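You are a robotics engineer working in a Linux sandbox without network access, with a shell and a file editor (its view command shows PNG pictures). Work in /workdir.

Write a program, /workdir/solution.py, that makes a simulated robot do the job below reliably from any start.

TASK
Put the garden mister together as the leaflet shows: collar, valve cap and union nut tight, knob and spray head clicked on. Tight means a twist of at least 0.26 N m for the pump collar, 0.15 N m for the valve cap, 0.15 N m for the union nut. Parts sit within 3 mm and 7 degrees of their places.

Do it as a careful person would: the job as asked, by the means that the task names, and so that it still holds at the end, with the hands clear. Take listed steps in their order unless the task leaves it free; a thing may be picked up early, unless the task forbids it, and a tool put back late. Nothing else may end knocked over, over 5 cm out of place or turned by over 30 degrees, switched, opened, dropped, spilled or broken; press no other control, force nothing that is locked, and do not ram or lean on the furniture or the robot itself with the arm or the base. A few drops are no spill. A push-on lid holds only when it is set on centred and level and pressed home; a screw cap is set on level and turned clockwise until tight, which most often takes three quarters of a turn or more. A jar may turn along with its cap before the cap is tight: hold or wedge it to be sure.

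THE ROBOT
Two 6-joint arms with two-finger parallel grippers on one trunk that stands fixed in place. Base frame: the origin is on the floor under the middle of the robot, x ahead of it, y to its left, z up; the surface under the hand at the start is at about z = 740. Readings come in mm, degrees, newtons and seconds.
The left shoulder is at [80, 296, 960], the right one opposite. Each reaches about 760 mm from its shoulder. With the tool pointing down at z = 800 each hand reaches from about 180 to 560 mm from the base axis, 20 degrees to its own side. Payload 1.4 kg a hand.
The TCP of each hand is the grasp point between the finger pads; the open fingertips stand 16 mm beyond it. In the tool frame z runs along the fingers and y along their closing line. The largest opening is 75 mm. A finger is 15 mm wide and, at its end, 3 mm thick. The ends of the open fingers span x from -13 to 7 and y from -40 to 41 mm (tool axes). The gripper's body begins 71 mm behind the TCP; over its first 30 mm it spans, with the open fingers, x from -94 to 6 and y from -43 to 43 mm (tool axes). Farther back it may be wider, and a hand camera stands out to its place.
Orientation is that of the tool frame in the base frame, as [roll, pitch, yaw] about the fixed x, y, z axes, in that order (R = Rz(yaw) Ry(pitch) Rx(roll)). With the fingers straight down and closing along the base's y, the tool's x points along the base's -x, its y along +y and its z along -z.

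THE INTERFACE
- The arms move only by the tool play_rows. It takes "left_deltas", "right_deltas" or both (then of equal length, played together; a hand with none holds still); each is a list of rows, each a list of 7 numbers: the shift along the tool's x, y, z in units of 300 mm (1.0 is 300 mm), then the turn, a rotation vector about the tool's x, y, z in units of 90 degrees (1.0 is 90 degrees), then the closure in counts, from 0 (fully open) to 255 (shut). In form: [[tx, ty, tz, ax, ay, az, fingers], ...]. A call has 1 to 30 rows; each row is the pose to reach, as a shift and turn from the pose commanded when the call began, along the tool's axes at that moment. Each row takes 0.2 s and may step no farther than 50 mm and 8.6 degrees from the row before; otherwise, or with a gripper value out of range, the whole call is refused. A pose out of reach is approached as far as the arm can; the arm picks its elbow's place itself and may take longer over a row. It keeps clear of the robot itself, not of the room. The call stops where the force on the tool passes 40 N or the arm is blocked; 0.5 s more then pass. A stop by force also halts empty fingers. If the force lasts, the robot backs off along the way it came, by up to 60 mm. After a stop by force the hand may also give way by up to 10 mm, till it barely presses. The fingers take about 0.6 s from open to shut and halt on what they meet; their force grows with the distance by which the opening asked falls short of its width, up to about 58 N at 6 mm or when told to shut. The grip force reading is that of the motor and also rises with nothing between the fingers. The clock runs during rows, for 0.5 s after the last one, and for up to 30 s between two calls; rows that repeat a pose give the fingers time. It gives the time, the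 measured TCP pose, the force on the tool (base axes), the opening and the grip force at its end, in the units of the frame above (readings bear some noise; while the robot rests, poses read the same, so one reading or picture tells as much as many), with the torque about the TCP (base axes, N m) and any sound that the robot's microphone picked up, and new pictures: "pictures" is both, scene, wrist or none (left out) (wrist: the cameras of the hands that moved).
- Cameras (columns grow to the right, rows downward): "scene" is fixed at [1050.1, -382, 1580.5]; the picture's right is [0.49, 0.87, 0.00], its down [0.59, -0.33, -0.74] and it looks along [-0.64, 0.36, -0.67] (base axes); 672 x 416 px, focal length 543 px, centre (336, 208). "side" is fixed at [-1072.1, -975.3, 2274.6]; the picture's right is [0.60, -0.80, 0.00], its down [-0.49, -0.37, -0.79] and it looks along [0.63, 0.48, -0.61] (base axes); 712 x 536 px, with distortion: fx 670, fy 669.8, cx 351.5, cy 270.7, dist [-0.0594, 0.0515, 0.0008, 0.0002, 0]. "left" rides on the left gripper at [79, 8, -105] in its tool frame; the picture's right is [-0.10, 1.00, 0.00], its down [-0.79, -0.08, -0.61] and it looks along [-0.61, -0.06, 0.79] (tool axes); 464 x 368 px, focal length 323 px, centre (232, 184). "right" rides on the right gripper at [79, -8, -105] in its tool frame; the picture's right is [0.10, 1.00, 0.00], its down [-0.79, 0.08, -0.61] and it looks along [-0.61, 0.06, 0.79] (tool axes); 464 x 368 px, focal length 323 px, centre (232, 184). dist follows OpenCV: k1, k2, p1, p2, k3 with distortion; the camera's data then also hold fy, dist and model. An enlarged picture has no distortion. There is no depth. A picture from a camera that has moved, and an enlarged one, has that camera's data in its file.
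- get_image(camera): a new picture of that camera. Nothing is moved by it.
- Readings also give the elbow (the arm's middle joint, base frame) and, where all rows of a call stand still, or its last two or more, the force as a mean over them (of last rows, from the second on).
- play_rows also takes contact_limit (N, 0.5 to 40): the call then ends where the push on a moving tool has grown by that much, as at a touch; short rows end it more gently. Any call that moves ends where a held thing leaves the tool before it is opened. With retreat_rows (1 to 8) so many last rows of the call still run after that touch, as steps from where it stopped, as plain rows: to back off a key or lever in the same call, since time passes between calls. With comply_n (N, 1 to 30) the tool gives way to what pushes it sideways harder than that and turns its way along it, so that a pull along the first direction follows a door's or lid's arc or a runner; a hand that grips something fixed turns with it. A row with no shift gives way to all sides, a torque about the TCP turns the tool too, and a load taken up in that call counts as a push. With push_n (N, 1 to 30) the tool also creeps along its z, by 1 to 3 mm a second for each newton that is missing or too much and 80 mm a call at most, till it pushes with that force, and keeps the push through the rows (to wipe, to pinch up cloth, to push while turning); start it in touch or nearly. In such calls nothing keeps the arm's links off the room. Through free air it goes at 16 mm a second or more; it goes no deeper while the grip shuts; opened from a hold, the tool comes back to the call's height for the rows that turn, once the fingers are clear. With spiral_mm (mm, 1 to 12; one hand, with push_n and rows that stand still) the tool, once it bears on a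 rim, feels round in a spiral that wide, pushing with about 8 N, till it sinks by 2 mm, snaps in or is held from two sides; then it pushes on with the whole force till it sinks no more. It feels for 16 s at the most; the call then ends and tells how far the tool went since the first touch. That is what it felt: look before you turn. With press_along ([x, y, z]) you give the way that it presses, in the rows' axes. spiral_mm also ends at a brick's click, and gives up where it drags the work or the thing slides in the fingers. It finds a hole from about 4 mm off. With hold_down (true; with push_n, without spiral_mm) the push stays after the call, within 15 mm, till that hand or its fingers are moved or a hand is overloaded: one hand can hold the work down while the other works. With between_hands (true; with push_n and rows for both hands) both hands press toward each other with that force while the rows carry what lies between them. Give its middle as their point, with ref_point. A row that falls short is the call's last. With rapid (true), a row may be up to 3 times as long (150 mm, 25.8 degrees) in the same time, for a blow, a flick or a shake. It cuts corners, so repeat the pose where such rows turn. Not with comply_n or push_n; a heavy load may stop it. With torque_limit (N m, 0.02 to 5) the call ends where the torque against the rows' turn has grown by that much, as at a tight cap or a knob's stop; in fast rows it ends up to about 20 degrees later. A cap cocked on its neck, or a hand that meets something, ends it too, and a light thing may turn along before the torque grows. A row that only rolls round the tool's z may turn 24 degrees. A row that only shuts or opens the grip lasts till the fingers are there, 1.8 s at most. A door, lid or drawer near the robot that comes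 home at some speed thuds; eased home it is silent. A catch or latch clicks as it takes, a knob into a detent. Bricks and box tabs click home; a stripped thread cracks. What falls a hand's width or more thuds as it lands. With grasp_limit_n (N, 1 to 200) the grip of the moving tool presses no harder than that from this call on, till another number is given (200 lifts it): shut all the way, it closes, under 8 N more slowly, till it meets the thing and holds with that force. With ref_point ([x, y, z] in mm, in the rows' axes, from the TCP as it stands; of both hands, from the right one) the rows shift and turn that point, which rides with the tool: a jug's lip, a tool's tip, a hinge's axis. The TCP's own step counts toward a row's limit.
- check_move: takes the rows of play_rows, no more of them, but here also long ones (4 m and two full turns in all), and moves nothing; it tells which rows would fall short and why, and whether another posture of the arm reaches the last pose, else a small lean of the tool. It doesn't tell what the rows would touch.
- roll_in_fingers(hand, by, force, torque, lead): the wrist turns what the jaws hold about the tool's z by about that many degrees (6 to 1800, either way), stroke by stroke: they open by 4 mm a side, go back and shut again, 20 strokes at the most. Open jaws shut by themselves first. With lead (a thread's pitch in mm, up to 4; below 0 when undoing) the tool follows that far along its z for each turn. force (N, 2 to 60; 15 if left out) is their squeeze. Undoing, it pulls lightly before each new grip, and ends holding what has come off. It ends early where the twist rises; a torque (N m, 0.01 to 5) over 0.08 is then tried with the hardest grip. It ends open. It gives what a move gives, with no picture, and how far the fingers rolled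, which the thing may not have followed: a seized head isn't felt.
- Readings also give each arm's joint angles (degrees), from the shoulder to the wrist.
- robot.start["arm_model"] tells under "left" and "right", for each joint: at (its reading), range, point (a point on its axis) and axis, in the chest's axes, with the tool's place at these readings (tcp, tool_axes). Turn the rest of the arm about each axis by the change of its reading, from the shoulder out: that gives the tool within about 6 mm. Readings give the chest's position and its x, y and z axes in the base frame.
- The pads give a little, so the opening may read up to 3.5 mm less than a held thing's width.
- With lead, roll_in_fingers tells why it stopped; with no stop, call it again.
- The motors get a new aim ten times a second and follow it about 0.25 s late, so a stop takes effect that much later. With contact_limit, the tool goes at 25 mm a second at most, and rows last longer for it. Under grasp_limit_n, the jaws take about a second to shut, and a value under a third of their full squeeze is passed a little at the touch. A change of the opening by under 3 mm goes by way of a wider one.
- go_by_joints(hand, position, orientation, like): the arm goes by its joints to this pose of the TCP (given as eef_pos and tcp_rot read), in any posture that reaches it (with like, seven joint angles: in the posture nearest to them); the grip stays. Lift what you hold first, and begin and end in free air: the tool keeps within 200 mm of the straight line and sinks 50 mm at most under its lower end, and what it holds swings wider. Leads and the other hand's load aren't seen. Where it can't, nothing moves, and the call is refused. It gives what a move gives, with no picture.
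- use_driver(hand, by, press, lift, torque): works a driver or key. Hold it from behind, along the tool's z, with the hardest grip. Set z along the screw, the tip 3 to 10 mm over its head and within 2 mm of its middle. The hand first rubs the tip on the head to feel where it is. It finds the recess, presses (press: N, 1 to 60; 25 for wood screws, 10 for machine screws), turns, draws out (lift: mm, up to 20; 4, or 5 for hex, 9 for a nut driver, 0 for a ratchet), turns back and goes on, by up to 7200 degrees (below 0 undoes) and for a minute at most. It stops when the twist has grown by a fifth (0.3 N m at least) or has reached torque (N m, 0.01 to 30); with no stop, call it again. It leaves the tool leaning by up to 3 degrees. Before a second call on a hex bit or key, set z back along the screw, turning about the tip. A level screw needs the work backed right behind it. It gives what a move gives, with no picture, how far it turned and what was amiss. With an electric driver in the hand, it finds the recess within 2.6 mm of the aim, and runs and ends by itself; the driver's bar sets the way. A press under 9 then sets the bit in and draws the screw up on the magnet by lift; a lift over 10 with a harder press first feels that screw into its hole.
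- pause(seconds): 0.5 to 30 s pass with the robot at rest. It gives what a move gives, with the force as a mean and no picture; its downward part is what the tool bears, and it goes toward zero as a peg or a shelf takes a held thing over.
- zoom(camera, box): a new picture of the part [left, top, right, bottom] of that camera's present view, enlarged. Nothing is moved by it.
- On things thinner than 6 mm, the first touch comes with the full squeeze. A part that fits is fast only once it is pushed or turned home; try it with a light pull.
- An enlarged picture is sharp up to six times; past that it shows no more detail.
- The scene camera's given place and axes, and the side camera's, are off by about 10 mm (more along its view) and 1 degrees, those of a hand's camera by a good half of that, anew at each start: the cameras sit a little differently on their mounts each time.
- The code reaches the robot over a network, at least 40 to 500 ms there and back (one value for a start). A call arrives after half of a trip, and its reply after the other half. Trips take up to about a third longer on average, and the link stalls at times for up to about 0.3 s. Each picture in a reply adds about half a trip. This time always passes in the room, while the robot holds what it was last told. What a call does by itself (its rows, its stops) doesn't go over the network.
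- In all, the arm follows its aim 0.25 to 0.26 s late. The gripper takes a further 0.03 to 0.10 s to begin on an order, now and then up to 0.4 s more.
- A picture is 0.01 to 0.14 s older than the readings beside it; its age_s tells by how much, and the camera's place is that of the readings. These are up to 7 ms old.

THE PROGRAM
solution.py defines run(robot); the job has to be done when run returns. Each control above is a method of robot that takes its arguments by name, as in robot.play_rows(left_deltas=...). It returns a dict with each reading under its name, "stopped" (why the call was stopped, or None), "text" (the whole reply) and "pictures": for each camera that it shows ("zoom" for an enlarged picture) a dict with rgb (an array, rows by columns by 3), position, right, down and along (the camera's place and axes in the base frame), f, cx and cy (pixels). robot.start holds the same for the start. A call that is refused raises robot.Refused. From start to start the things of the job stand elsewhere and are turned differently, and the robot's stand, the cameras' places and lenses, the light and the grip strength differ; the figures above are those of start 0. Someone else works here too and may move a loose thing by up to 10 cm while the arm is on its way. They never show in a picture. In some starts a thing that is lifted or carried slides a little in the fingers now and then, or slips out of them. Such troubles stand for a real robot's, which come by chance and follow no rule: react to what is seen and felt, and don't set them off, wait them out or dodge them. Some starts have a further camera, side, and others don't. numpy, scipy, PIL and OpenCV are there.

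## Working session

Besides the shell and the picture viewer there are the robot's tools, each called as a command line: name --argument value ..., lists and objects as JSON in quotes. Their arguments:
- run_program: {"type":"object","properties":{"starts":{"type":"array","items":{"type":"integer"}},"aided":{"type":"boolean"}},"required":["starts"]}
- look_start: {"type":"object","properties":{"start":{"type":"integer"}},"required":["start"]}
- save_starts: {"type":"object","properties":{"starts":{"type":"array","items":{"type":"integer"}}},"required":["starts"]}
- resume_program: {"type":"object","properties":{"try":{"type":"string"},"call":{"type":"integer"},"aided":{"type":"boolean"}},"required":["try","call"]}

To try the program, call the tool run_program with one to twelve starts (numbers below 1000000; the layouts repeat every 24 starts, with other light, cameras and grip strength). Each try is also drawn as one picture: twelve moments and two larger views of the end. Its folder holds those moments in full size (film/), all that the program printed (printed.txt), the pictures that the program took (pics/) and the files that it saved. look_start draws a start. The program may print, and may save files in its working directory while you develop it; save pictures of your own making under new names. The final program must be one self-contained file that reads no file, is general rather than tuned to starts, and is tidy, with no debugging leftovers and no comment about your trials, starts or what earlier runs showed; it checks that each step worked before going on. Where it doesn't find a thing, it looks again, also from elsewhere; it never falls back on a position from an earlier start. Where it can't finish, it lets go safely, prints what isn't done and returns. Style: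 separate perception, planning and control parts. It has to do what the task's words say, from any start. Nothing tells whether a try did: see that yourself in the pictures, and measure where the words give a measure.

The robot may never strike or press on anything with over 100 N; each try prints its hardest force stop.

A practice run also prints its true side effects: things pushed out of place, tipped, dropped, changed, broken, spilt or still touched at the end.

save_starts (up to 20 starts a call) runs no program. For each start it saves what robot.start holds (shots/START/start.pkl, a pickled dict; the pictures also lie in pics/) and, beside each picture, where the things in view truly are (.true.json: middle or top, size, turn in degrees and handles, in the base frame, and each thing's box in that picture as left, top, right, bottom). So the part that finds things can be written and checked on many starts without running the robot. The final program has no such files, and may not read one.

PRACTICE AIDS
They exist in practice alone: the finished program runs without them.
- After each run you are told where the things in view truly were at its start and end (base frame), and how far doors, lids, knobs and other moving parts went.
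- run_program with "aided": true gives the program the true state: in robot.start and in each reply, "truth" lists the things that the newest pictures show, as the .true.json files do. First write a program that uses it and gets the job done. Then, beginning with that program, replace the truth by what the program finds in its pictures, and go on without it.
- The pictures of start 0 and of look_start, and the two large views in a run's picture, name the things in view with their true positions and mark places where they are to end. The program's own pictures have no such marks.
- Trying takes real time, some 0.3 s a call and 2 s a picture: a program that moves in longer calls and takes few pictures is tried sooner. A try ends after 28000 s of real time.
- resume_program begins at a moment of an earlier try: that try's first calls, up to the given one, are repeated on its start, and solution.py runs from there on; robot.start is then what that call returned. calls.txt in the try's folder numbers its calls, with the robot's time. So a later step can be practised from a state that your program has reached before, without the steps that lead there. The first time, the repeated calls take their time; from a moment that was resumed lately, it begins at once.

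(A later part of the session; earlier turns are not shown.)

```bash
cd /workdir && cat src/k_*.py src/l_*.py
```

```text
# ======================================================================================
# Control: the link to the robot
# ======================================================================================


def read_pose(reply, hand):
    return pose(reply[f"{hand}_eef_pos"], Rotation.from_euler("xyz", reply[f"{hand}_tcp_rot"], degrees=True).as_matrix())


def eased(count):
    """Fractions of a way that start and end gently."""
    t = np.arange(1, count + 1) / count
    return 0.5 * t + 0.5 * t * t * (3 - 2 * t)


class Link:
    """Moves the arms in true poses and hands back pictures as views.

    `aims` are the joint angles at which the arms would come to rest in free air, and `pushes` the forces that the
    commands add to them by way of the joints' softness.
    """

    def __init__(self, robot, arms):
        self.robot, self.arms, self.reply = robot, arms, robot.start
        self.closure = dict.fromkeys(HANDS, 0.0)
        self.first_pictures = {hand: self.reply["pictures"][hand] for hand in HANDS}
        self.given_mount = {h: invert(read_pose(self.reply, h)) @ camera_pose(self.first_pictures[h]) for h in HANDS}
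        self.aims = {hand: self.joints(hand) for hand in HANDS}
        self.pushes = {hand: np.zeros(3) for hand in HANDS}
        self.clicks = 0

    def joints(self, hand):
        return inverse(hand, read_pose(self.reply, hand))

    def tool(self, hand):
        return self.arms[hand].tool(self.joints(hand))

    def aim(self, hand):
        return self.arms[hand].tool(self.aims[hand])

    def opening(self, hand):
        return self.reply[f"{hand}_width"]

    def force(self, hand):
        return np.array(self.reply[f"{hand}_force"])

    def twist(self, hand, centre):
        """The torque with which the hand turns something clockwise about the vertical through a point."""
        return self.reply[f"{hand}_wrist_torque"][2] + np.cross(self.tool(hand)[:3, 3] - centre, self.force(hand))[2] / 1000

    def play(self, paths, new_pushes=None, **options):
        """Plays joint paths of equal length and goes over to new pushes on the way; both are given by hand.

        Returns whether they ran to their end.
        """
        tracks = {}
        for hand, path in paths.items():
            pushes = np.linspace(self.pushes[hand], (new_pushes or self.pushes).get(hand), max(len(path), 2))
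            tracks[hand] = np.hstack([np.vstack([self.aims[hand], path]), np.vstack([pushes, pushes[-1]])[:len(path) + 1]])
        while True:
            commands = {hand: forward(hand, bent(hand, track[:, :6], track[:, 6:])) for hand, track in tracks.items()}
            steps = np.concatenate([twist_between(poses[:-1], poses[1:]) for poses in commands.values()])
            if (np.linalg.norm(steps.reshape(-1, 2, 3), axis=-1) < [45, 8 * DEG]).all():
                break
            tracks = {hand: np.insert(t, range(1, len(t)), (t[:-1] + t[1:]) / 2, 0) for hand, t in tracks.items()}
        for first in range(0, len(steps) // len(paths), 30):
            rows = {}
            for hand, poses in commands.items():
                moves = invert(poses[first]) @ poses[first + 1:first + 31]
                rows[f"{hand}_deltas"] = np.column_stack([moves[:, :3, 3] / 300, rotation_vector(moves[:, :3, :3]) / (90 * DEG),
                                                          np.full(len(moves), self.closure[hand])]).tolist()
            self.reply = self.robot.play_rows(**rows, pictures="none", **options)
            self.clicks += "click" in self.reply["text"]
            cut_short = self.reply["stopped"] or "out of reach" in self.reply["text"]
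            for hand, track in tracks.items():
                self.aims[hand], self.pushes[hand] = (self.joints(hand), np.zeros(3)) if cut_short else np.split(
                    track[:first + 31][-1], [6])
            if cut_short:
                return False
        return True

    def relax(self, hand):
        """Takes the arm to be at rest where it is."""
        self.aims[hand], self.pushes[hand] = self.joints(hand), np.zeros(3)

    def stay(self, hand, rows=2, push=None, **options):
        return self.play({hand: np.tile(self.aims[hand], (rows, 1))}, None if push is None else {hand: push}, **options)

    def let_up(self, hand):
        """Takes the strain off an arm, if there is any, and leaves it where it is."""
        shift, turn = distance(self.tool(hand), self.aim(hand))
        if self.pushes[hand].any() or shift > 2.5 or turn > 1.5 * DEG:
            self.play({hand: np.linspace(self.aims[hand], self.joints(hand), 5)[1:]}, {hand: np.zeros(3)})

    def push_for(self, hand, force):
        """The push that should make a tool in touch bear straight down with that force, going by what it feels now."""
        return self.pushes[hand] + 0.5 * (self.force(hand) - force * UP)

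    def press(self, hand, force):
        """Bears straight down on what the tool touches. Returns whether the tool found a hold."""
        for push in range(5):
            if not self.stay(hand, 3 if push else 5, push=self.push_for(hand, force) if push else -force * UP):
                return False
            if distance(self.tool(hand), self.aim(hand))[0] > 12:
                self.let_up(hand)
                return False
            if np.linalg.norm(self.force(hand) - force * UP) < 3:
                break
        return True

    def swing(self, routes, **options):
        """Goes by the joints through the stops of each hand's route."""
        paths = {}
        for hand, stops in routes.items():
            stops = np.array([self.aims[hand], *stops])
            fine = np.concatenate([np.linspace(a, b, 20) for a, b in zip(stops[:-1], stops[1:])])
            poses = forward(hand, fine)
            steps = twist_between(poses[:-1], poses[1:])
            effort = np.maximum(np.linalg.norm(steps[:, :3], axis=1) / 30, np.linalg.norm(steps[:, 3:], axis=1) / (5.5 * DEG))
            paths[hand] = fine, np.append(0, np.cumsum(np.maximum(effort, abs(np.diff(fine, axis=0)).max(1) / (6 * DEG))))
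        fractions = np.append(eased(int(max(effort[-1] for _, effort in paths.values())) + 2), 1)
        return self.play({hand: np.column_stack([np.interp(fractions * effort[-1], effort, column) for column in fine.T])
                          for hand, (fine, effort) in paths.items()}, **options)

    def slide(self, hand, goal, step=15.0, **options):
        """Goes to a pose in a straight line, by about `step` mm a row."""
        shift, turn = distance(self.aim(hand), goal)
        count = int(max(shift / step, turn / (4 * DEG))) + 1
        return self.play({hand: self.arms[hand].joints(blend(self.aim(hand), goal, np.append(eased(count), 1)))}, **options)

    def circle(self, hand, centre, angle, sink=0.0, new_pushes=None, **options):
        """Turns the tool about the vertical through a point. A hand that only gets a new push holds still."""
        start, fractions = self.aim(hand), np.append(eased(int(abs(angle) / (6 * DEG)) + 1), 1)
        poses = np.array([shifted(turned(start, t * angle * UP, centre), -t * sink * UP) for t in fractions])
        paths = {h: np.tile(self.aims[h], (len(poses), 1)) for h in new_pushes or ()}
        return self.play({**paths, hand: self.arms[hand].joints(poses)}, new_pushes, **options)

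    def settle(self, hand, goal, tolerance=0.9):
        """Takes up what the soft joints fall short of a pose."""
        for _ in range(3):
            shift, turn = distance(self.tool(hand), goal)
            if shift + 60 * turn < tolerance:
                break
            self.aims[hand] = self.joints(hand)
            self.slide(hand, goal)

    def set_opening(self, hand, opening):
        """The opening for the rows that follow."""
        self.closure[hand] = float(255 * (1 - np.clip(opening / FULL_OPENING, 0, 1)))

    def wanted_opening(self, hand):
        return FULL_OPENING * (1 - self.closure[hand] / 255)

    def grip(self, hand, opening, **options):
        self.set_opening(hand, opening)
        self.stay(hand, **options)
        return self.opening(hand)

    def as_view(self, hand, picture):
        arm = self.arms[hand]
        joints = inverse(hand, camera_pose(picture) @ invert(self.given_mount[hand]))
        hands = [hand_body(h, self.opening(h), arm.tool(joints) if h == hand else self.tool(h)) for h in HANDS]
        return View(picture, hand, joints, arm.tool(joints) @ arm.mount, hands)

    def view(self, hand):
        return self.as_view(hand, self.robot.get_image(camera=hand)["pictures"][hand])

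    def closeup(self, hand, points, margin):
        """An enlarged view of some points and `margin` mm around them, or None if they are out of sight."""
        lens = self.first_pictures[hand]
        local = apply(invert(self.tool(hand) @ self.arms[hand].mount), points)
        pixels = [lens["cx"], lens["cy"]] + lens["f"] * local[:, :2] / np.maximum(local[:, 2:], 1)
        pad = margin * lens["f"] / max(local[:, 2].min(), 50)
        low, high = np.maximum(pixels.min(0) - pad, 0), np.minimum(pixels.max(0) + pad, PICTURE_SIZE)
        if (high - low < 8).any():
            return None
        size = PICTURE_SIZE * np.clip(((high - low) / PICTURE_SIZE).max(), 1 / 5.9, 0.99)
        corner = np.clip((low + high - size) / 2, 0, PICTURE_SIZE - size)
        reply = self.robot.zoom(camera=hand, box=np.append(corner, corner + size).tolist())
        return self.as_view(hand, reply["pictures"]["zoom"])


# ======================================================================================
# Control: moving about and looking for things
# ======================================================================================

# Stances (azimuth, reach, height, turn) from which the two hand cameras cover the table between them.
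SURVEY = ((30, 200, 960, -30), (30, 260, 1000, -55), (15, 380, 960, -30), (0, 440, 1000, -30), (0, 320, 960, -55),
          (0, 380, 960, 80), (15, 440, 1000, 0))
FURTHER_VIEWS = ((-15, 440, 960, -55), (45, 320, 1000, -80), (0, 200, 1000, 30), (0, 440, 1000, 0), (-30, 330, 1000, -20),
                 (0, 210, 950, -60), (35, 330, 960, 20))


class Mover:
    """Takes the arms from place to place along planned routes."""

    def __init__(self, link, scene):
        self.link, self.scene = link, scene
        self.loads = dict.fromkeys(HANDS)

    def cloud(self, hand, joints=None):
        return arm_cloud(self.scene.arms[hand], self.link.joints(hand) if joints is None else joints, self.link.opening(hand))

    def room(self, hand, without=()):
        return Room(self.scene, without, self.cloud(other(hand)))

    def travel(self, hand, goal):
        """Goes to joint angles; the other arm makes way if it has to."""
        if abs(goal - self.link.joints(hand)).max() < 0.7 * DEG:
            return
        load = self.loads[hand] and load_corners(self.loads[hand].kind, self.loads[hand].grip)
        solids = Solids(hand, max(self.link.opening(hand), self.link.wanted_opening(hand)), load)
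        if not (self.loads[other(hand)] or self.link.pushes[other(hand)].any()) and np.any(goal != parked(hand)):
            way = np.linspace(self.link.joints(hand), goal, 8)
            if (self.room(hand).clearance(solids, way) < Room(self.scene).clearance(solids, way)).any():
                self.park(other(hand))
        if not self.link.swing({hand: plan_route(self.room(hand), solids, self.link.joints(hand), goal)}):
            raise Trouble(f"the {hand} arm was stopped on its way")
        self.link.aims[hand] = self.link.joints(hand)

    def park(self, hand):
        self.travel(hand, parked(hand))

    def grips(self, hand, width):
        """Whether the shut fingers have something of that width between them."""
        return max(width - 5, 1.5) < self.link.opening(hand) < width + 3

    def let_go(self, hand, opening):
        self.link.let_up(hand)
        self.link.grip(hand, min(opening, FULL_OPENING))
        self.loads[hand] = None

    def withdraw(self, hand):
        self.link.slide(hand, backed(self.link.aim(hand)))

    def lift(self, hand, height):
        self.link.let_up(hand)
        return self.link.slide(hand, shifted(self.link.aim(hand), height * UP), step=10)


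class Observer:
    """Looks for the parts and keeps the scene up to date."""

    def __init__(self, link, scene, mover):
        self.link, self.scene, self.mover = link, scene, mover

    def survey(self):
        link, scene, finders = self.link, self.scene, []
        for place in SURVEY:
            if not link.swing({hand: [scene.arms[hand].joints(stance(hand, *place))] for hand in HANDS}):
                raise Trouble("an arm was stopped while looking around")
            for hand in HANDS:
                picture = link.view(hand).picture
                if place is SURVEY[0]:
                    views = [View(p, hand, None, link.given_mount[hand]) for p in (picture, link.first_pictures[hand])]
                    scene.arms[hand].mount = fit_mount(views, link.opening(hand))
                    link.set_opening(hand, 3)
                finders.append(Finder(link.as_view(hand, picture)))
        hints = [hint for finder in finders for hint in hints_in(finder, KINDS)]
        calibrate(scene, finders, hints)
        missing = self.confirm(unexplained(hints, Body([(LEAFLET, pose())], scene.leaflet)), KINDS)
        for kind in missing:
            scene.forget(kind)
        scene.solve()
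        self.search(missing)
        if TUBE in scene.standing:
            scene.socket_tray = min(scene.trays, key=lambda T: distance(T, scene.standing[TUBE].pose)[0])

    def inspect(self, hand, kind, T, prior):
        """A good sighting of a part near T in an enlarged picture, or None."""
        points = kind.cloud[kind.cloud[:, 2] > TANK_TOP + 1] if kind is TANK else kind.cloud
        view = self.link.closeup(hand, apply(T, points), 4 + 2 * np.sqrt(prior[0, 0]))
        screens = [k.body(U) for k, U in self.scene.poses().items() if k is not kind and (k is TANK or k in self.scene.fitted)]
        seen = view and sight(view, Body(self.scene.mister().pieces, T) if kind is TANK and self.scene.fitted else kind.body(T),
                              prior, [] if kind is TANK else screens)
        return seen if convincing(seen, kind) else None

    def locate(self, hand, kind, T):
        """The pose of a loose part that should stand at T, as this hand's camera has it."""
        for doubt in (3.5, 9):
            prior = spread(doubt, 0.5 * DEG, 1.2, 1.2 * doubt * DEG if kind.marks else 1e-3)
            if seen := self.inspect(hand, kind, T, prior):
                found = fuse(T, prior, [seen])[0]
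                if distance(T, found)[0] < 9 and T[2, 3] < TRAY_Z + 15:
                    self.scene.note(kind, seen)
                return levelled(found, T, kind.centre)
        del self.scene.standing[kind]
        self.scene.lost_at = T[:3, 3]
        self.search_from_here(hand, [kind])
        raise Trouble(f"the {kind.name} is not where it was")

    def check_load(self, hand):
        """Measures how a held part lies in the fingers, in which it may have slid."""
        load, tool = self.mover.loads[hand], self.link.tool(hand)
        T, found = tool @ load.grip, []
        view = self.link.closeup(hand, apply(T, load.kind.cloud), 10)
        lever = carry(apply(tool, PINCH), T[:3, 3]) @ np.kron(np.eye(2), tool[:3, :3])
        for doubts, handicap in ((GRIP_DOUBT, 0), (SLIDE_DOUBT, 0.08)):
            prior = lever @ np.diag(np.square(doubts)) @ lever.T
            seen = view and sight(view, load.kind.body(T), prior)
            if convincing(seen, load.kind):
                found.append((seen.quality - handicap, fuse(T, prior, [seen])[0]))
        load.grip = invert(tool) @ max(found, key=lambda f: f[0], default=(0, T))[1]
        return load

    def face(self, hand, port):
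        """Brings a free hand's camera to where it sees the top of a port. Returns whether there is such a place."""
        ring = apply(self.scene.tank, self.scene.top_ring(port))
        if not self.mover.loads[other(hand)]:
            self.mover.park(other(hand))
        joints = plan_viewpoint(self.mover.room(hand), hand, ring.mean(0), [ring], [self.scene.mister()])
        if joints is not None:
            self.link.set_opening(hand, 3)
            self.mover.travel(hand, joints)
        return joints is not None

    def find_tank(self):
        for hand in HANDS:
            if not self.mover.loads[hand] and self.face(hand, NECK) and self.follow_tank(hand) is not None:
                return
        self.search([TANK], self.scene.tank[:3, 3])

    def follow_tank(self, hand):
        """Finds the mister, ever farther from its last place. Returns its pose as this hand's camera has it, or None."""
        close = spread(4, 0.4 * DEG, 1.5, 3 * DEG)
        for prior in (close, spread(8, 0.4 * DEG, 1.5, 10 * DEG), spread(35, 0.4 * DEG, 1.5, 5 * DEG)):
            seen = self.inspect(hand, TANK, self.scene.tank, prior)
            T = seen and fuse(self.scene.tank, prior, [seen])[0]
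            if seen and prior is not close:
                seen = self.inspect(hand, TANK, T, close)
                T = seen and fuse(T, close, [seen])[0]
            if seen:
                self.scene.place(TANK, pose([*apply(T, 135 * UP)[:2], TABLE_Z], T[:3, :3]))
                return T
        return None

    def find_on_mister(self, hand, step, above_seat):
        """The pose on the tank of a part that should be about so far above its seat, or None if it does not show there."""
        tank = self.follow_tank(hand)
        if tank is None:
            return None
        kind, T, prior = step.kind, tank @ step.place(above_seat), spread(0.9, 0.7 * DEG, 3, 6 * DEG if step.kind.marks else 1e-3)
        rest = Body(self.scene.mister(without=kind).pieces, tank)
        points = apply(T, kind.cloud)
        view = self.link.closeup(hand, points[points[:, 2] > TABLE_Z + TANK_TOP + 10], 8)
        seen = view and sight(view, kind.body(T), prior, [rest])
        return invert(tank) @ fuse(T, prior, [seen])[0] if seen and seen.quality > 0.4 * kind.clarity else None

    def seats(self, hand, step, above_seat):
        """Yields the poses in which a part shows on the mister: to a hand from where it is, then from new places."""
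        for looker, from_here in ((hand, True), (other(hand), False), (hand, False)):
            if from_here or self.face(looker, step.port):
                seat = self.find_on_mister(looker, step, above_seat)
                if seat is not None:
                    yield seat

    def confirm(self, hints, kinds):
        """Takes a close look at the likeliest hints and places the parts that bear it. Returns the other kinds."""
        scene, tries = self.scene, dict.fromkeys(kinds, 0)
        for kind, T in scene.poses().items():
            hints = hints if kind in kinds else left_open(hints, kind, T)
        while hints := [hint for hint in hints if tries.get(hint.kind, 9) < 4 and hint.score > 0.33]:
            hint = likeliest(hints, 15)
            kind, hand = hint.kind, hint.view.hand
            self.mover.travel(hand, hint.view.joints)
            prior = picture_prior(hint.view, kind, hint.pose, 1 * DEG)
            sightings = [self.inspect(hand, kind, hint.pose @ pose(rot=about(2, turn)), prior)
                         for turn in ((0, np.pi) if kind is TANK else (0,))]
            seen = max(filter(None, sightings), key=lambda s: s.quality, default=None)
            hints.remove(hint)
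            tries[kind] += 1
            if seen and seen.share > 0.55:
                shift, turn = distance(scene.standing[kind].pose, seen.pose) if kind in scene.standing else (np.inf, 0)
                if shift > 20 or kind.marks and turn > 20 * DEG:
                    scene.forget(kind)
                    scene.place(kind, seen.pose)
                scene.note(kind, seen)
                hints = left_open(hints, kind, scene.standing[kind].pose)
                del tries[kind]
        return list(tries)

    def search_from_here(self, hand, kinds):
        hints = hints_in(Finder(self.link.view(hand)), kinds)
        missing = self.confirm(unexplained(hints, Body([(LEAFLET, pose())], self.scene.leaflet)), kinds)
        self.scene.solve()
        return missing

    def search(self, kinds, near=None):
        """Looks for parts from one stance after another, first from those that face a place where they may be."""
        arms = self.scene.arms
        stances = [(hand, arms[hand].joints(stance(hand, *place))) for place in FURTHER_VIEWS + SURVEY for hand in HANDS]
        if near is not None:
            def off_view(hand, joints):
                local = apply(invert(self.scene.camera(hand, joints)), near)
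                return np.linalg.norm(unit(local) - [0, -0.3, 0.95]) + np.linalg.norm(local) / 600
            stances.sort(key=lambda s: off_view(*s))
        for hand, joints in stances:
            if kinds and not self.mover.loads[hand]:
                self.link.set_opening(hand, 3)
                self.mover.travel(hand, joints)
                kinds = self.search_from_here(hand, kinds)
        return kinds
```

```bash
cd /workdir && cat src/m_*.py src/n_*.py
```

```text
# ======================================================================================
# Control: taking a part and fitting it
# ======================================================================================

NUDGES = [np.zeros(3)] * 2 + list(1.1 * heading(np.arange(6) * 2 * np.pi / 3 + np.arange(6) // 3 * np.pi / 3))


class Fitter:
    """Each skill ends with the hands in free air, also when it gives up."""

    def __init__(self, observer):
        self.observer, self.link, self.scene, self.mover = observer, observer.link, observer.scene, observer.mover

    def approach(self, kind, taking):
        """Brings the open fingers around a loose part, with a last look on the way. Returns the part's pose."""
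        link, hand, T = self.link, taking.hand, self.scene.standing[kind].pose
        link.set_opening(hand, taking.opening)
        self.mover.travel(hand, self.scene.arms[hand].joints(backed(T @ taking.tool)))
        T = self.observer.locate(hand, kind, T)
        link.slide(hand, backed(T @ taking.tool, 25))
        if not self.observer.inspect(hand, kind, T, spread(1.2, 0.5 * DEG, spin=2 * DEG if kind.marks else 1e-3)):
            link.slide(hand, backed(T @ taking.tool))
            T = self.observer.locate(hand, kind, T)
            link.slide(hand, backed(T @ taking.tool, 25))
        link.slide(hand, T @ taking.tool, step=7)
        link.settle(hand, T @ taking.tool)
        return T

    def pick(self, step, taking):
        link, scene, kind, hand = self.link, self.scene, step.kind, taking.hand
        T = self.approach(kind, taking)
        link.grip(hand, 0, grasp_limit_n=step.squeeze)
        if not self.mover.grips(hand, taking.width):
            self.mover.let_go(hand, taking.opening)
            self.mover.withdraw(hand)
            raise Trouble(f"the fingers did not close on the {kind.name}")
        grip = invert(link.tool(hand)) @ T
        grip[1, 3] -= apply(grip @ taking.tool, PINCH)[1]
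        self.mover.loads[hand] = Load(kind, grip, taking.width, taking.final)
        del scene.standing[kind]
        if not self.mover.lift(hand, lifting_height(scene, step, T)):
            raise Trouble(f"the {kind.name} did not come up")
        scene.solve()

    def put_down(self, hand, T):
        """Stands the held part on the table at T."""
        link, scene, load = self.link, self.scene, self.mover.loads[hand]
        self.mover.travel(hand, scene.arms[hand].joints(shifted(T, 30 * UP) @ invert(load.grip)))
        tool = T @ invert(self.observer.check_load(hand).grip)
        link.slide(hand, shifted(tool, 6 * UP), step=8)
        link.settle(hand, shifted(tool, 6 * UP))
        link.slide(hand, shifted(link.aim(hand), -9 * UP), step=2, contact_limit=6)
        self.mover.let_go(hand, load.width + 12)
        self.mover.withdraw(hand)
        scene.place(load.kind, T)
        self.observer.locate(hand, load.kind, T)
        scene.solve()

    def watch(self, helper, step, hand, tool_poses):
        """Brings the free hand's camera to where it sees the held part meet the mister."""
        scene, load = self.scene, self.mover.loads[hand]
        spot = apply(scene.tank, [step.port, 0, step.gates[0]])
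        mouth = apply(scene.tank, scene.top_ring(step.port, step.gates[0] + 1))
        held = load.kind.body(tool_poses[0] @ load.grip)
        foot = apply(held.pose, load.kind.cloud[load.kind.cloud[:, 2] < 12][::3])
        other_arm = np.concatenate([self.mover.cloud(hand, q) for q in scene.arms[hand].joints(np.array(tool_poses))])
        screens = [scene.mister(), held, hand_body(hand, load.width, tool_poses[0])]
        eye = (tool_poses[0] @ scene.arms[hand].mount)[:3, 3]
        joints = plan_viewpoint(Room(scene, (), other_arm), helper, spot, [mouth, foot], screens, eye)
        if joints is not None:
            self.link.set_opening(helper, 3)
            self.mover.travel(helper, joints)
        return joints is not None

    def look_at_fit(self, alignment, hands, height=None):
        """Looks at where the held part's foot meets the mister, at about that height, or else at the whole of both."""
        link, scene, kind = self.link, self.scene, alignment.kind
        found = []
        for hand in hands:
            tool = link.tool(alignment.hand)
            if height is None:
                points = np.concatenate([apply(scene.tank, TANK.cloud[TANK.cloud[:, 2] > TANK_TOP + 1]),
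                                         apply(alignment.part(tool), kind.cloud)])
            else:
                ring = np.append(alignment.spot[:2], height - 5) + max(kind.radius, 12) * heading(np.arange(8) * np.pi / 4)
                points = np.concatenate([ring, ring - 16 * UP, apply(alignment.part(tool), kind.cloud[kind.cloud[:, 2] < 28])])
            view = link.closeup(hand, apply(alignment.seen_by(hand), points), 6)
            found.append(alignment.take_in(height, view, scene.mister(), tool) if view else [False, False])
        if not np.any(found, 0).all():
            raise Trouble(f"the {kind.name} and the tank do not show as expected")

    def align(self, alignment, hands, goal):
        """Brings the held part to a pose on the mister, as both cameras see it."""
        link, hand = self.link, alignment.hand
        for _ in range(4):
            tool = alignment.tool_for(goal)
            link.slide(hand, tool, step=8)
            link.settle(hand, tool)
            self.look_at_fit(alignment, hands, goal[2, 3])
            shift, turn = distance(alignment.part(link.tool(hand)), goal)
            if shift < 1.2 and turn < 1.5 * DEG:
                break
        link.settle(hand, alignment.tool_for(goal), 0.7)

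    def sink(self, alignment, height):
        """Lowers the held part's foot to a height. Returns by how much it falls short."""
        link, hand = self.link, alignment.hand

        def excess():
            return alignment.part(link.tool(hand))[2, 3] - TABLE_Z - height

        link.slide(hand, shifted(link.aim(hand), -excess() * UP), step=3 if excess() < 20 else 5, contact_limit=9)
        return excess() + 0.3 * max(link.force(hand)[2] - 1.5, 0)

    def insert(self, step, hand, rot):
        """Lowers the held part into its place, turned so."""
        link, scene, load = self.link, self.scene, self.mover.loads[hand]
        top = stack_top(scene, step)

        def above(height):
            return pose(apply(scene.tank, [step.port, 0, height]), rot)

        tools = [above(height) @ invert(load.grip) for height in (step.gates[0] + 8, top + 25, step.seat)]
        self.mover.travel(hand, scene.arms[hand].joints(tools[1]))
        hands = [hand, other(hand)] if self.watch(other(hand), step, hand, tools + [backed(tools[2])]) else [hand]
        alignment = Alignment(hand, above(step.gates[0])[:3, 3], load.kind, self.observer.check_load(hand).grip)
        self.look_at_fit(alignment, hands)
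        if top > step.gates[0] + 1:
            link.slide(hand, alignment.tool_for(above(top + 8)), step=8)
        end = step.seat + step.rest - 1
        for gate in step.gates:
            for nudge in NUDGES:
                self.align(alignment, hands, shifted(above(gate + 5), nudge))
                if self.sink(alignment, max(gate - 5, end)) < 3:
                    break
                link.slide(hand, alignment.tool_for(above(gate + 6)), step=5)
            else:
                raise Trouble(f"the {load.kind.name} does not go in")
        if step.gates[-1] - 5 > end:
            self.sink(alignment, end)

    def click(self, step, hand):
        """Presses the held part home, ever harder."""
        clicks = self.link.clicks
        for force in (8, 14, 20, 26, 32):
            self.link.press(hand, force)
            if self.link.clicks > clicks:
                return

    def fit(self, step, hand, rot):
        """Sets the held part in its place and lets it go."""
        load = self.mover.loads[hand]
        try:
            self.insert(step, hand, rot)
        except Trouble:
            self.mover.lift(hand, max(TABLE_Z + stack_top(self.scene, step) + 25 - (self.link.tool(hand) @ load.grip)[2, 3], 0))
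            raise
        if step.rest and not step.twist:
            self.click(step, hand)
        self.mover.let_go(hand, load.width + 9)
        self.mover.withdraw(hand)
        self.scene.fitted[step.kind] = step.place(step.set_on)


# ======================================================================================
# Control: screwing
# ======================================================================================

SCREWING_SQUEEZE = 45.0
THREAD_DOUBT = 95 * DEG  # a part may begin to resist that long before it should be tight


class Thread:
    """How far a part has been screwed down, and the twists it took beyond what the joints' friction reads as."""

    def __init__(self, step, above_seat):
        self.step, self.to_go = step, above_seat / step.pitch
        self.idle, self.twists, self.wary = [0.05], [0.0], 0

    def note(self, angle, reading, stopped):
        self.to_go -= angle
        self.twists.append(reading - np.percentile(self.idle, 70))
        self.wary = 4 if stopped else self.wary - 1
        if self.to_go > THREAD_DOUBT and self.twists[-1] < 0.15:
            self.idle.append(reading)

    @property
    def resistance(self):
        return self.twists[-1] if self.twists[-1] > 0.08 else 0.0

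    @property
    def tight(self):
        """With half as much again as is needed, or with a little more for a long while."""
        needed, twists = self.step.twist, self.twists
        return (twists[-1] > 1.5 * needed + 0.04 and (twists[-2] > 0.08 or twists[-1] > 1.5 * needed + 0.2)
                or min(twists[-10:]) > needed + 0.04)

    @property
    def next_turn(self):
        if self.resistance:
            return 2.5 * DEG
        return 10 * DEG if self.wary > 0 else np.clip(self.to_go - THREAD_DOUBT, 10 * DEG, 65 * DEG)


class Screwer:
    """One hand pins the tank to the table; the other turns a part down its thread, stroke by stroke."""

    def __init__(self, observer):
        self.observer, self.link, self.scene, self.mover = observer, observer.link, observer.scene, observer.mover

    def locate_tank(self, hand):
        tank = self.observer.follow_tank(hand)
        if tank is None:
            raise Trouble("the tank does not show where it was")
        return tank

    def pin(self, pinning):
        link, scene, hand = self.link, self.scene, pinning.hand
        link.set_opening(hand, 0)
        self.mover.travel(hand, scene.arms[hand].joints(shifted(pinning.tool(scene.tank), 50 * UP)))
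        tool = pinning.tool(self.locate_tank(hand))
        link.slide(hand, shifted(tool, 6 * UP), step=10)
        link.settle(hand, shifted(tool, 6 * UP))
        free = link.force(hand)[2]
        for depth in range(1, 12, 2):
            if not link.slide(hand, shifted(tool, -depth * UP), step=2) or link.force(hand)[2] > free + 2.5:
                break
        link.relax(hand)
        self.keep_pinned(hand)

    def keep_pinned(self, hand):
        """Presses anew if a stop has ended the push."""
        link = self.link
        if distance(link.tool(hand), link.aim(hand))[0] > 15:
            raise Trouble("the hand slid off the tank")
        if link.force(hand)[2] < 0.5 * PINNING_FORCE:
            link.relax(hand)
            if not link.press(hand, PINNING_FORCE):
                raise Trouble("the hand finds no hold on the tank")

    def turn(self, thread, stroke):
        """Turns the gripped part clockwise through a stroke. Returns how far it turned.

        Once the part resists, the two hands push sideways against each other to keep the tank from turning along.
        """
        link, hand, helper, start = self.link, stroke.hand, stroke.pinning.hand, self.link.tool(stroke.hand)
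        centre = apply(start, PINCH)
        lever = (apply(link.tool(helper), PINCH) - centre) * [1, 1, 0]
        done, brace = 0.0, np.zeros(3)
        while (left := stroke.first_yaw - stroke.last_yaw - done) > 2 * DEG and not thread.tight:
            angle = min(thread.next_turn, left)
            more = 800 * thread.resistance * np.cross(UP, lever) / (lever @ lever) - brace
            pushes = {hand: link.pushes[hand] if thread.resistance else link.push_for(hand, SCREWING_FORCE), helper: link.pushes[helper]}
            whole = link.circle(hand, centre, -angle, thread.step.pitch * angle, {hand: pushes[hand] - more, helper: pushes[helper] + more},
                                torque_limit=0.25 if angle > 11 * DEG else 2.0)
            before, done = done, -wrap(bearing(link.tool(hand)[:3, 1]) - bearing(start[:3, 1]))
            thread.note(done - before, link.twist(hand, centre), bool(link.reply["stopped"]))
            brace = (brace + more) * whole
            if not whole and not link.reply["stopped"]:
                break
            self.keep_pinned(helper)
        if brace.any():
            link.play({hand: np.linspace(link.aims[hand], link.joints(hand), 4), helper: np.tile(link.aims[helper], (4, 1))},
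                      {hand: np.zeros(3), helper: link.pushes[helper] - brace})
        return done

    def run_down(self, step, stroke):
        """Grips, turns and lets go till the part is tight."""
        link, scene, kind, hand = self.link, self.scene, step.kind, stroke.hand
        thread, opening = Thread(step, scene.fitted[kind][2, 3] - step.seat), min(step.width + 12, FULL_OPENING)

        def tool_at(tank):
            return grasp_poses(apply(tank, scene.fitted[kind][:3, 3]), step.low, stroke.first_yaw, stroke.tilt)

        link.set_opening(hand, opening)
        self.mover.travel(hand, scene.arms[hand].joints(backed(tool_at(scene.tank))))
        try:
            while not thread.tight:
                if thread.to_go < -2 * np.pi:
                    raise Trouble(f"the {kind.name} does not get tight")
                tool = tool_at(self.locate_tank(hand))
                link.slide(hand, tool, step=12)
                link.settle(hand, tool)
                link.grip(hand, 0, grasp_limit_n=SCREWING_SQUEEZE)
                if not self.mover.grips(hand, step.width):
                    raise Trouble(f"the fingers did not close on the {kind.name}")
                self.keep_pinned(other(hand))
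                angle = self.turn(thread, stroke)
                scene.fitted[kind] = step.place(0 if thread.tight else max(thread.to_go * step.pitch, 0))
                if angle < 5 * DEG and not thread.resistance:
                    raise Trouble(f"the arm does not get round the {kind.name}")
                if not thread.tight:
                    self.mover.let_go(hand, opening)
                    link.circle(hand, apply(link.aim(hand), PINCH), angle)
        finally:
            self.mover.let_go(hand, opening)
            self.mover.withdraw(hand)

    def screw(self, step):
        """Returns the hand that did the turning, which still faces the part."""
        stroke = plan_stroke(self.scene, step)
        if not stroke:
            raise Trouble(f"no hand can turn the {step.kind.name}")
        self.mover.park(stroke.hand)
        try:
            self.pin(stroke.pinning)
            self.run_down(step, stroke)
        finally:
            self.unpin(stroke)
        return stroke.hand

    def unpin(self, stroke):
        link, helper = self.link, stroke.pinning.hand
        if distance(link.tool(helper), stroke.pinning.tool(self.scene.tank))[0] < 40:
            link.let_up(helper)
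            room, solids = self.mover.room(helper), Solids(helper, 0)
            way = self.scene.arms[helper].joints(shifted(link.aim(helper), np.outer([15, 30, 50], UP)))
            if room.clearance(solids, way).min() < 4:
                self.mover.park(stroke.hand)
            self.mover.lift(helper, 50)
```

```bash
cd /workdir && cat src/p_*.py dev/h.py dev/x7.py
```

```text
# ======================================================================================
# The job
# ======================================================================================

ATTEMPTS = 7


def sits_well(step, seat, above_seat):
    """Whether a pose on the mister is the right one. It cannot be too low, so that is put down to the picture."""
    off = twist_between(step.place(above_seat), seat)
    return off[2] < 2.5 and np.hypot(*off[:2]) < 3.5 and np.linalg.norm(off[3:]) < 6 * DEG


class Job:
    """Works through the leaflet. What comes next follows from where the part is: lost, loose, held or on the mister."""

    def __init__(self, robot):
        self.scene = Scene()
        self.link = Link(robot, self.scene.arms)
        self.mover = Mover(self.link, self.scene)
        self.observer = Observer(self.link, self.scene, self.mover)
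        self.fitter, self.screwer = Fitter(self.observer), Screwer(self.observer)
        self.done = []
        self.hand = HANDS[0]  # the one that was last at work
        self.takings = 0      # how often the present part has been taken

    def find(self, step):
        if self.observer.search([step.kind], self.scene.lost_at):
            if not self.takings or next(self.observer.seats(self.hand, step, step.set_on), None) is None:
                raise Trouble(f"the {step.kind.name} is nowhere to be seen")
            self.scene.fitted[step.kind] = step.place(step.set_on)

    def take(self, step):
        taking = plan_taking(self.scene, step, choosy=not self.takings)
        if not taking or self.takings > 6:
            raise Trouble(f"there is no way to bring the {step.kind.name} to the mister")
        self.hand = taking.hand
        self.fitter.pick(step, taking)
        self.takings += 1

    def deliver(self, step):
        planner, load = CarryPlanner(self.scene, step), self.observer.check_load(self.hand)
        goal = planner.placing(self.hand, load) if load.final else None
        if goal is None:
            self.put_down(planner)
        else:
            self.fitter.fit(step, self.hand, goal[:3, :3])

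    def put_down(self, planner):
        goal = planner.putting_down(self.hand, self.mover.loads[self.hand])
        if goal is None:
            raise Trouble(f"there is no place to put the {planner.kind.name} down")
        self.fitter.put_down(self.hand, goal)

    def check_seat(self, step):
        """Looks at a part on the mister. If it has come off, or sits badly and can be taken again, it counts as loose."""
        scene, kind, seat = self.scene, step.kind, None
        above_seat = scene.fitted[kind][2, 3] - step.seat
        for seat in self.observer.seats(self.hand, step, above_seat):
            if sits_well(step, seat, above_seat):
                return
        if step.twist and above_seat < step.rest - 0.5:
            if seat is not None and seat[2, 3] > step.seat + above_seat + 2.5:
                scene.fitted[kind] = step.place(min(seat[2, 3] - step.seat, step.rest - 1))
                raise Trouble(f"the {kind.name} has not gone down its thread")
        elif self.takings < 3 and (seat is not None or not self.observer.search([kind], scene.tank[:3, 3])):
            del scene.fitted[kind]
            if seat is not None:
                scene.place(kind, scene.tank @ seat)
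            raise Trouble(f"the {kind.name} does not sit in its place")

    def finish(self, step):
        self.check_seat(step)
        if step.twist:
            self.hand = self.screwer.screw(step)
            self.check_seat(step)
        self.done.append(step)

    def advance(self, step):
        if self.mover.loads[self.hand]:
            self.deliver(step)
        elif step.kind in self.scene.fitted:
            self.finish(step)
        elif step.kind in self.scene.standing:
            self.take(step)
        else:
            self.find(step)

    def recover(self):
        """Notices a part that has left the fingers, and looks for the tank if that may be to blame."""
        hand, load = self.hand, self.mover.loads[self.hand]
        if load:
            self.link.stay(hand, 4)
            if not self.mover.grips(hand, load.width):
                self.scene.lost_at = np.append(self.link.tool(hand)[:2, 3], TABLE_Z)
                self.mover.let_go(hand, load.width + 9)
        if load or self.scene.fitted.keys() - {step.kind for step in self.done}:
            self.observer.find_tank()

    def complete(self, step):
        self.takings = 0
        for attempt in range(ATTEMPTS):
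            try:
                if attempt:
                    self.recover()
                while step not in self.done:
                    self.advance(step)
                return
            except Trouble as trouble:
                print(f"Trouble: {trouble}.")
        raise Trouble(f"the {step.kind.name} could not be fitted")

    def stand_down(self, step):
        """Puts down what is still held and takes both arms away."""
        if self.mover.loads[self.hand]:
            self.put_down(CarryPlanner(self.scene, step))
        for hand in (self.hand, other(self.hand)):
            self.mover.park(hand)


def run(robot):
    job, step = Job(robot), STEPS[0]
    try:
        job.observer.survey()
        for step in STEPS:
            job.complete(step)
    except (Trouble, robot.Refused) as trouble:
        print(f"Giving up: {trouble}.")
    try:
        job.stand_down(step)
    except (Trouble, robot.Refused) as trouble:
        print(f"The arms could not be cleared away: {trouble}.")
    left = [step.kind.name for step in STEPS if step not in job.done]
    print(f"Not done: {', '.join(left)}." if left else "The mister is put together.")

# ---------------- dev harness ----------------
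import pickle, sys, time, os, io, traceback
np.set_printoptions(suppress=True, linewidth=200, precision=1)
G = globals(); LOG = open('log.txt', 'w'); OV = []
def log(*a):
    print(f'[{D.n}]', *a, file=LOG, flush=True)
class D: step = None; n = 0; robot = None; truth = {}; fit = None; pics = 0
class Spy:
    def __init__(s, r): s.r = r; s.start = r.start; s.Refused = r.Refused
    def __getattr__(s, name):
        f = getattr(s.r, name)
        def g(**k):
            D.n += 1; r = f(**k)
            for t in r.get('truth') or []:
                o = D.truth.get(t['name']); D.truth[t['name']] = t
                if o and 'tray' not in t['name'] and 'centre' in t and np.linalg.norm(np.subtract(o['centre'], t['centre'])) > 5 and not (D.step and t['name'].endswith(D.step.kind.name) and any(D.fit.mover.loads.values())):
                    log('MOVED', t['name'], o['centre'], '->', t['centre'], 'tilt', t.get('tilt'))
            extra = [l for l in r['text'].split('\n') if not any(l.startswith(p) for p in ('left_', 'right_', 'clock', 'chest', 'pics', 'truth'))]
            if name == 'play_rows' and (r['stopped'] or any(w in r['text'] for w in ('reach', 'sound', 'heard', 'body', 'click', 'thud', 'crack'))): log('  !!', r['stopped'], [l[:150] for l in extra if 'allow a turn' not in l and 'stopped in' not in l])
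            return r
        return g
def _names():
    out = {id(k): ('kind', i) for i, k in enumerate(KINDS)}; out.update({id(k): ('step', i) for i, k in enumerate(STEPS)})
    out.update({id(v): ('g', n) for n, v in G.items() if isinstance(v, type) and v.__module__ == Scene.__module__}); return out
class Pk(pickle.Pickler):
    def persistent_id(s, o):
        if o is D.robot: return ('robot', 0)
        return s.names.get(id(o))
class Up(pickle.Unpickler):
    def persistent_load(s, p): return D.robot if p[0] == 'robot' else KINDS[p[1]] if p[0] == 'kind' else STEPS[p[1]] if p[0] == 'step' else G[p[1]]
def checkpoint(tag, *extra):
    b = io.BytesIO(); p = Pk(b); p.names = _names(); p.dump((D.n, D.fit, extra)); open(f'ck_{tag}.pkl', 'wb').write(b.getvalue()); log('checkpoint', tag)
def restore(path):
    D.n, D.fit, extra = Up(open(path, 'rb')).load(); return extra
def tru(kind):
    t = [t for n, t in D.truth.items() if n.endswith(kind.name)]
    return t and (t[0]['centre'], t[0]['foot_top_z'], t[0]['yaw'], t[0]['tilt']) or ()
def overlay(view, bodies, text):
    im = (255 * (np.clip(view.image, 0, 255) / 255.) ** 0.7).astype(np.uint8)
    for b, scr, col in bodies:
        for u in view.project(visible_outline(view, b, scr, 5)[0]): cv2.circle(im, tuple(int(x) for x in np.round(u)), 1, col, -1)
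    im = np.ascontiguousarray(im[::-1, ::-1]); cv2.putText(im, text, (2, 16), 0, .55, (0, 0, 0), 3); cv2.putText(im, text, (2, 16), 0, .55, (255, 255, 0), 1)
    os.makedirs('ov', exist_ok=True); D.pics += 1; cv2.imwrite(f'ov/{D.n:04d}_{D.pics % 10}.jpg', im[..., ::-1])
def _wrap(cls, name):
    def deco(f):
        old = getattr(cls, name); setattr(cls, name, lambda *a, **k: f(old, *a, **k))
    return deco
_sight = sight; LAST = []
def sight(view, body, prior, screens=()):
    s = _sight(view, body, prior, screens); LAST.append((view, body, screens, s)); del LAST[:-4]; return s
def draw_last(n, text):
    L = LAST[-n:]
    if not L: return
    q = ' '.join(f'{s.quality:.2f}/{s.share:.1f}' if s else 'none' for *_, s in L)
    overlay(L[0][0], [(Body(b.pieces, s.pose if s else b.pose), scr, c) for (v, b, scr, s), c in zip(L, ((0, 255, 0), (255, 0, 255)))], f'{D.n} {text} {q}'); return q
@_wrap(Observer, 'inspect')
def _(old, s, hand, kind, T, prior):
    LAST.clear(); r = old(s, hand, kind, T, prior); log('inspect', hand, kind.name, T[:3, 3], draw_last(1, kind.name), twist_between(T, r.pose)[:3] if r else 'REJECT'); return r
@_wrap(Alignment, 'take_in')
def _(old, s, label, view, mister, tool):
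    r = old(s, label, view, mister, tool); k = np.tile([1, 1, 1, 1 / DEG, 1 / DEG, 1 / DEG], 3); x = s.state * k
    log(' align', str(label)[:5], view.hand, draw_last(2, str(label)[:5]), x[:6], x[6:12], x[12:]); return r
def peek(*kinds): D.robot.get_image(camera='scene'); log('truth', *[(k.name, tru(k)) for k in kinds])
def feel(hand, tag=''):
    r = D.fit.link.reply; log('  feel', tag, 'F', np.array(r[hand + '_force']), 'M', np.round(r[hand + '_wrist_torque'], 2).tolist(), 'w', r[hand + '_width'], 'g', r[hand + '_grasp_force'])
@_wrap(Fitter, 'sink')
def _(old, s, al, height):
    r = old(s, al, height); feel(al.hand, f'sink {height:.0f} short {r:.1f}'); return r
@_wrap(Link, 'twist')
def _(old, s, hand, centre):
    r = old(s, hand, centre); log(f'   twist {r:.2f} yaw {bearing(s.tool(hand)[:3, 1]) / DEG:.0f} F', s.force(hand), s.pushes[hand]); return r
def begin(robot, ck=None):
    D.robot = Spy(robot)
    for t in robot.start.get('truth') or []: D.truth[t['name']] = t
    if ck:
        extra = restore(ck); L = D.fit.link; L.reply = robot.start
        if not hasattr(L, 'pushes'): L.aims = {x: L.joints(x) for x in HANDS}; L.pushes = {x: np.zeros(3) for x in HANDS}
        return extra
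    D.fit = Job(D.robot); return ()
def guarded(f):
    def run(robot):
        try: f(robot)
        except Exception: log(traceback.format_exc()); print(traceback.format_exc()[-100:])
    return run
@_wrap(Link, 'grip')
def _(old, s, hand, opening, **k):
    r = old(s, hand, opening, **k)
    if k: log('  grip', hand, r, k, s.reply[hand + '_grasp_force'], s.force(hand))
    return r
@_wrap(Observer, 'find_on_mister')
def _(old, s, hand, step, up):
    LAST.clear(); r = old(s, hand, step, up); q = draw_last(1, 'seat'); t = tru(step.kind)
    log('SEAT', step.kind.name, q, None if r is None else (r[:3, 3] - step.place()[:3, 3]), 'true', t and round(t[1][0] - 740 - step.seat, 1), t and t[3], '' if r is None or not step.kind.marks or not t else (round(bearing(r[:3, 0]) / DEG), t[2] - tru(TANK)[2])); return r
@_wrap(Screwer, 'turn')
def _(old, s, th, stroke):
    n = len(th.twists); r = old(s, th, stroke); log(' turned', round(r / DEG), 'to go', round(th.to_go / DEG), np.round(th.twists[n:], 2).tolist(), f'idle {np.percentile(th.idle, 70):.2f}', 'pin', s.link.force(other(stroke.hand))); return r
@_wrap(Link, 'press')
def _(old, s, hand, force):
    r = old(s, hand, force)
    if force > 6: log('  press', hand, force, r, s.force(hand), s.tool(hand)[:3, 3])
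    return r
_pg = plan_taking
def plan_taking(scene, step, choosy):
    g = _pg(scene, step, choosy); log('=====', step.kind.name, g and (g.hand, round(np.arccos(-g.tool[2,2]) / DEG), round(np.arcsin(g.tool[2,1]) / DEG), round(float(g.score), 1), g.final)); return g
@_wrap(Observer, 'check_load')
def _(old, s, hand):
    LAST.clear(); g = s.mover.loads[hand].grip; r = old(s, hand); d = r.grip @ invert(g)
    log(' load', r.kind.name, draw_last(2, 'load'), apply(d, PINCH) - PINCH, rotation_vector(d[:3, :3]) / DEG, 'w', s.link.opening(hand), 'true', tru(r.kind)); return r
_init = Trouble.__init__
def _ti(s, *a): _init(s, *a); log('TROUBLE', *a, D.step and tru(D.step.kind))
Trouble.__init__ = _ti
@_wrap(Job, 'complete')
def _(old, s, step):
    D.step = step; t = time.time(); old(s, step); log('DONE', step.kind.name, f'{time.time() - t:.0f}s', 'clock', s.link.reply.get('clock'), 'tank', tru(TANK)[::2]); checkpoint(step.kind.name.split()[-1])
@_wrap(Job, '__init__')
def _(old, s, robot):
    for t in robot.start.get('truth') or []: D.truth[t['name']] = t
    D.robot = robot if isinstance(robot, Spy) else Spy(robot); old(s, D.robot); D.fit = s
@_wrap(Observer, 'survey')
def _(old, s):
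    old(s); log('missing', [k.name for k in KINDS if k not in s.scene.standing], 'tank', tru(TANK)[::2]); checkpoint('survey')
run = guarded(run)
# no screwing: picks, relays, insertions and clicks only
def _noscrew(s, step): return D.fit.hand
Screwer.screw = _noscrew
@_wrap(Job, 'finish')
def _(old, s, step):
    s.check_seat(step); s.done.append(step)
@_wrap(Fitter, 'click')
def _(old, s, step, hand):
    peek(step.kind); old(s, step, hand); log('CLICKED', s.link.clicks); peek(step.kind)
```

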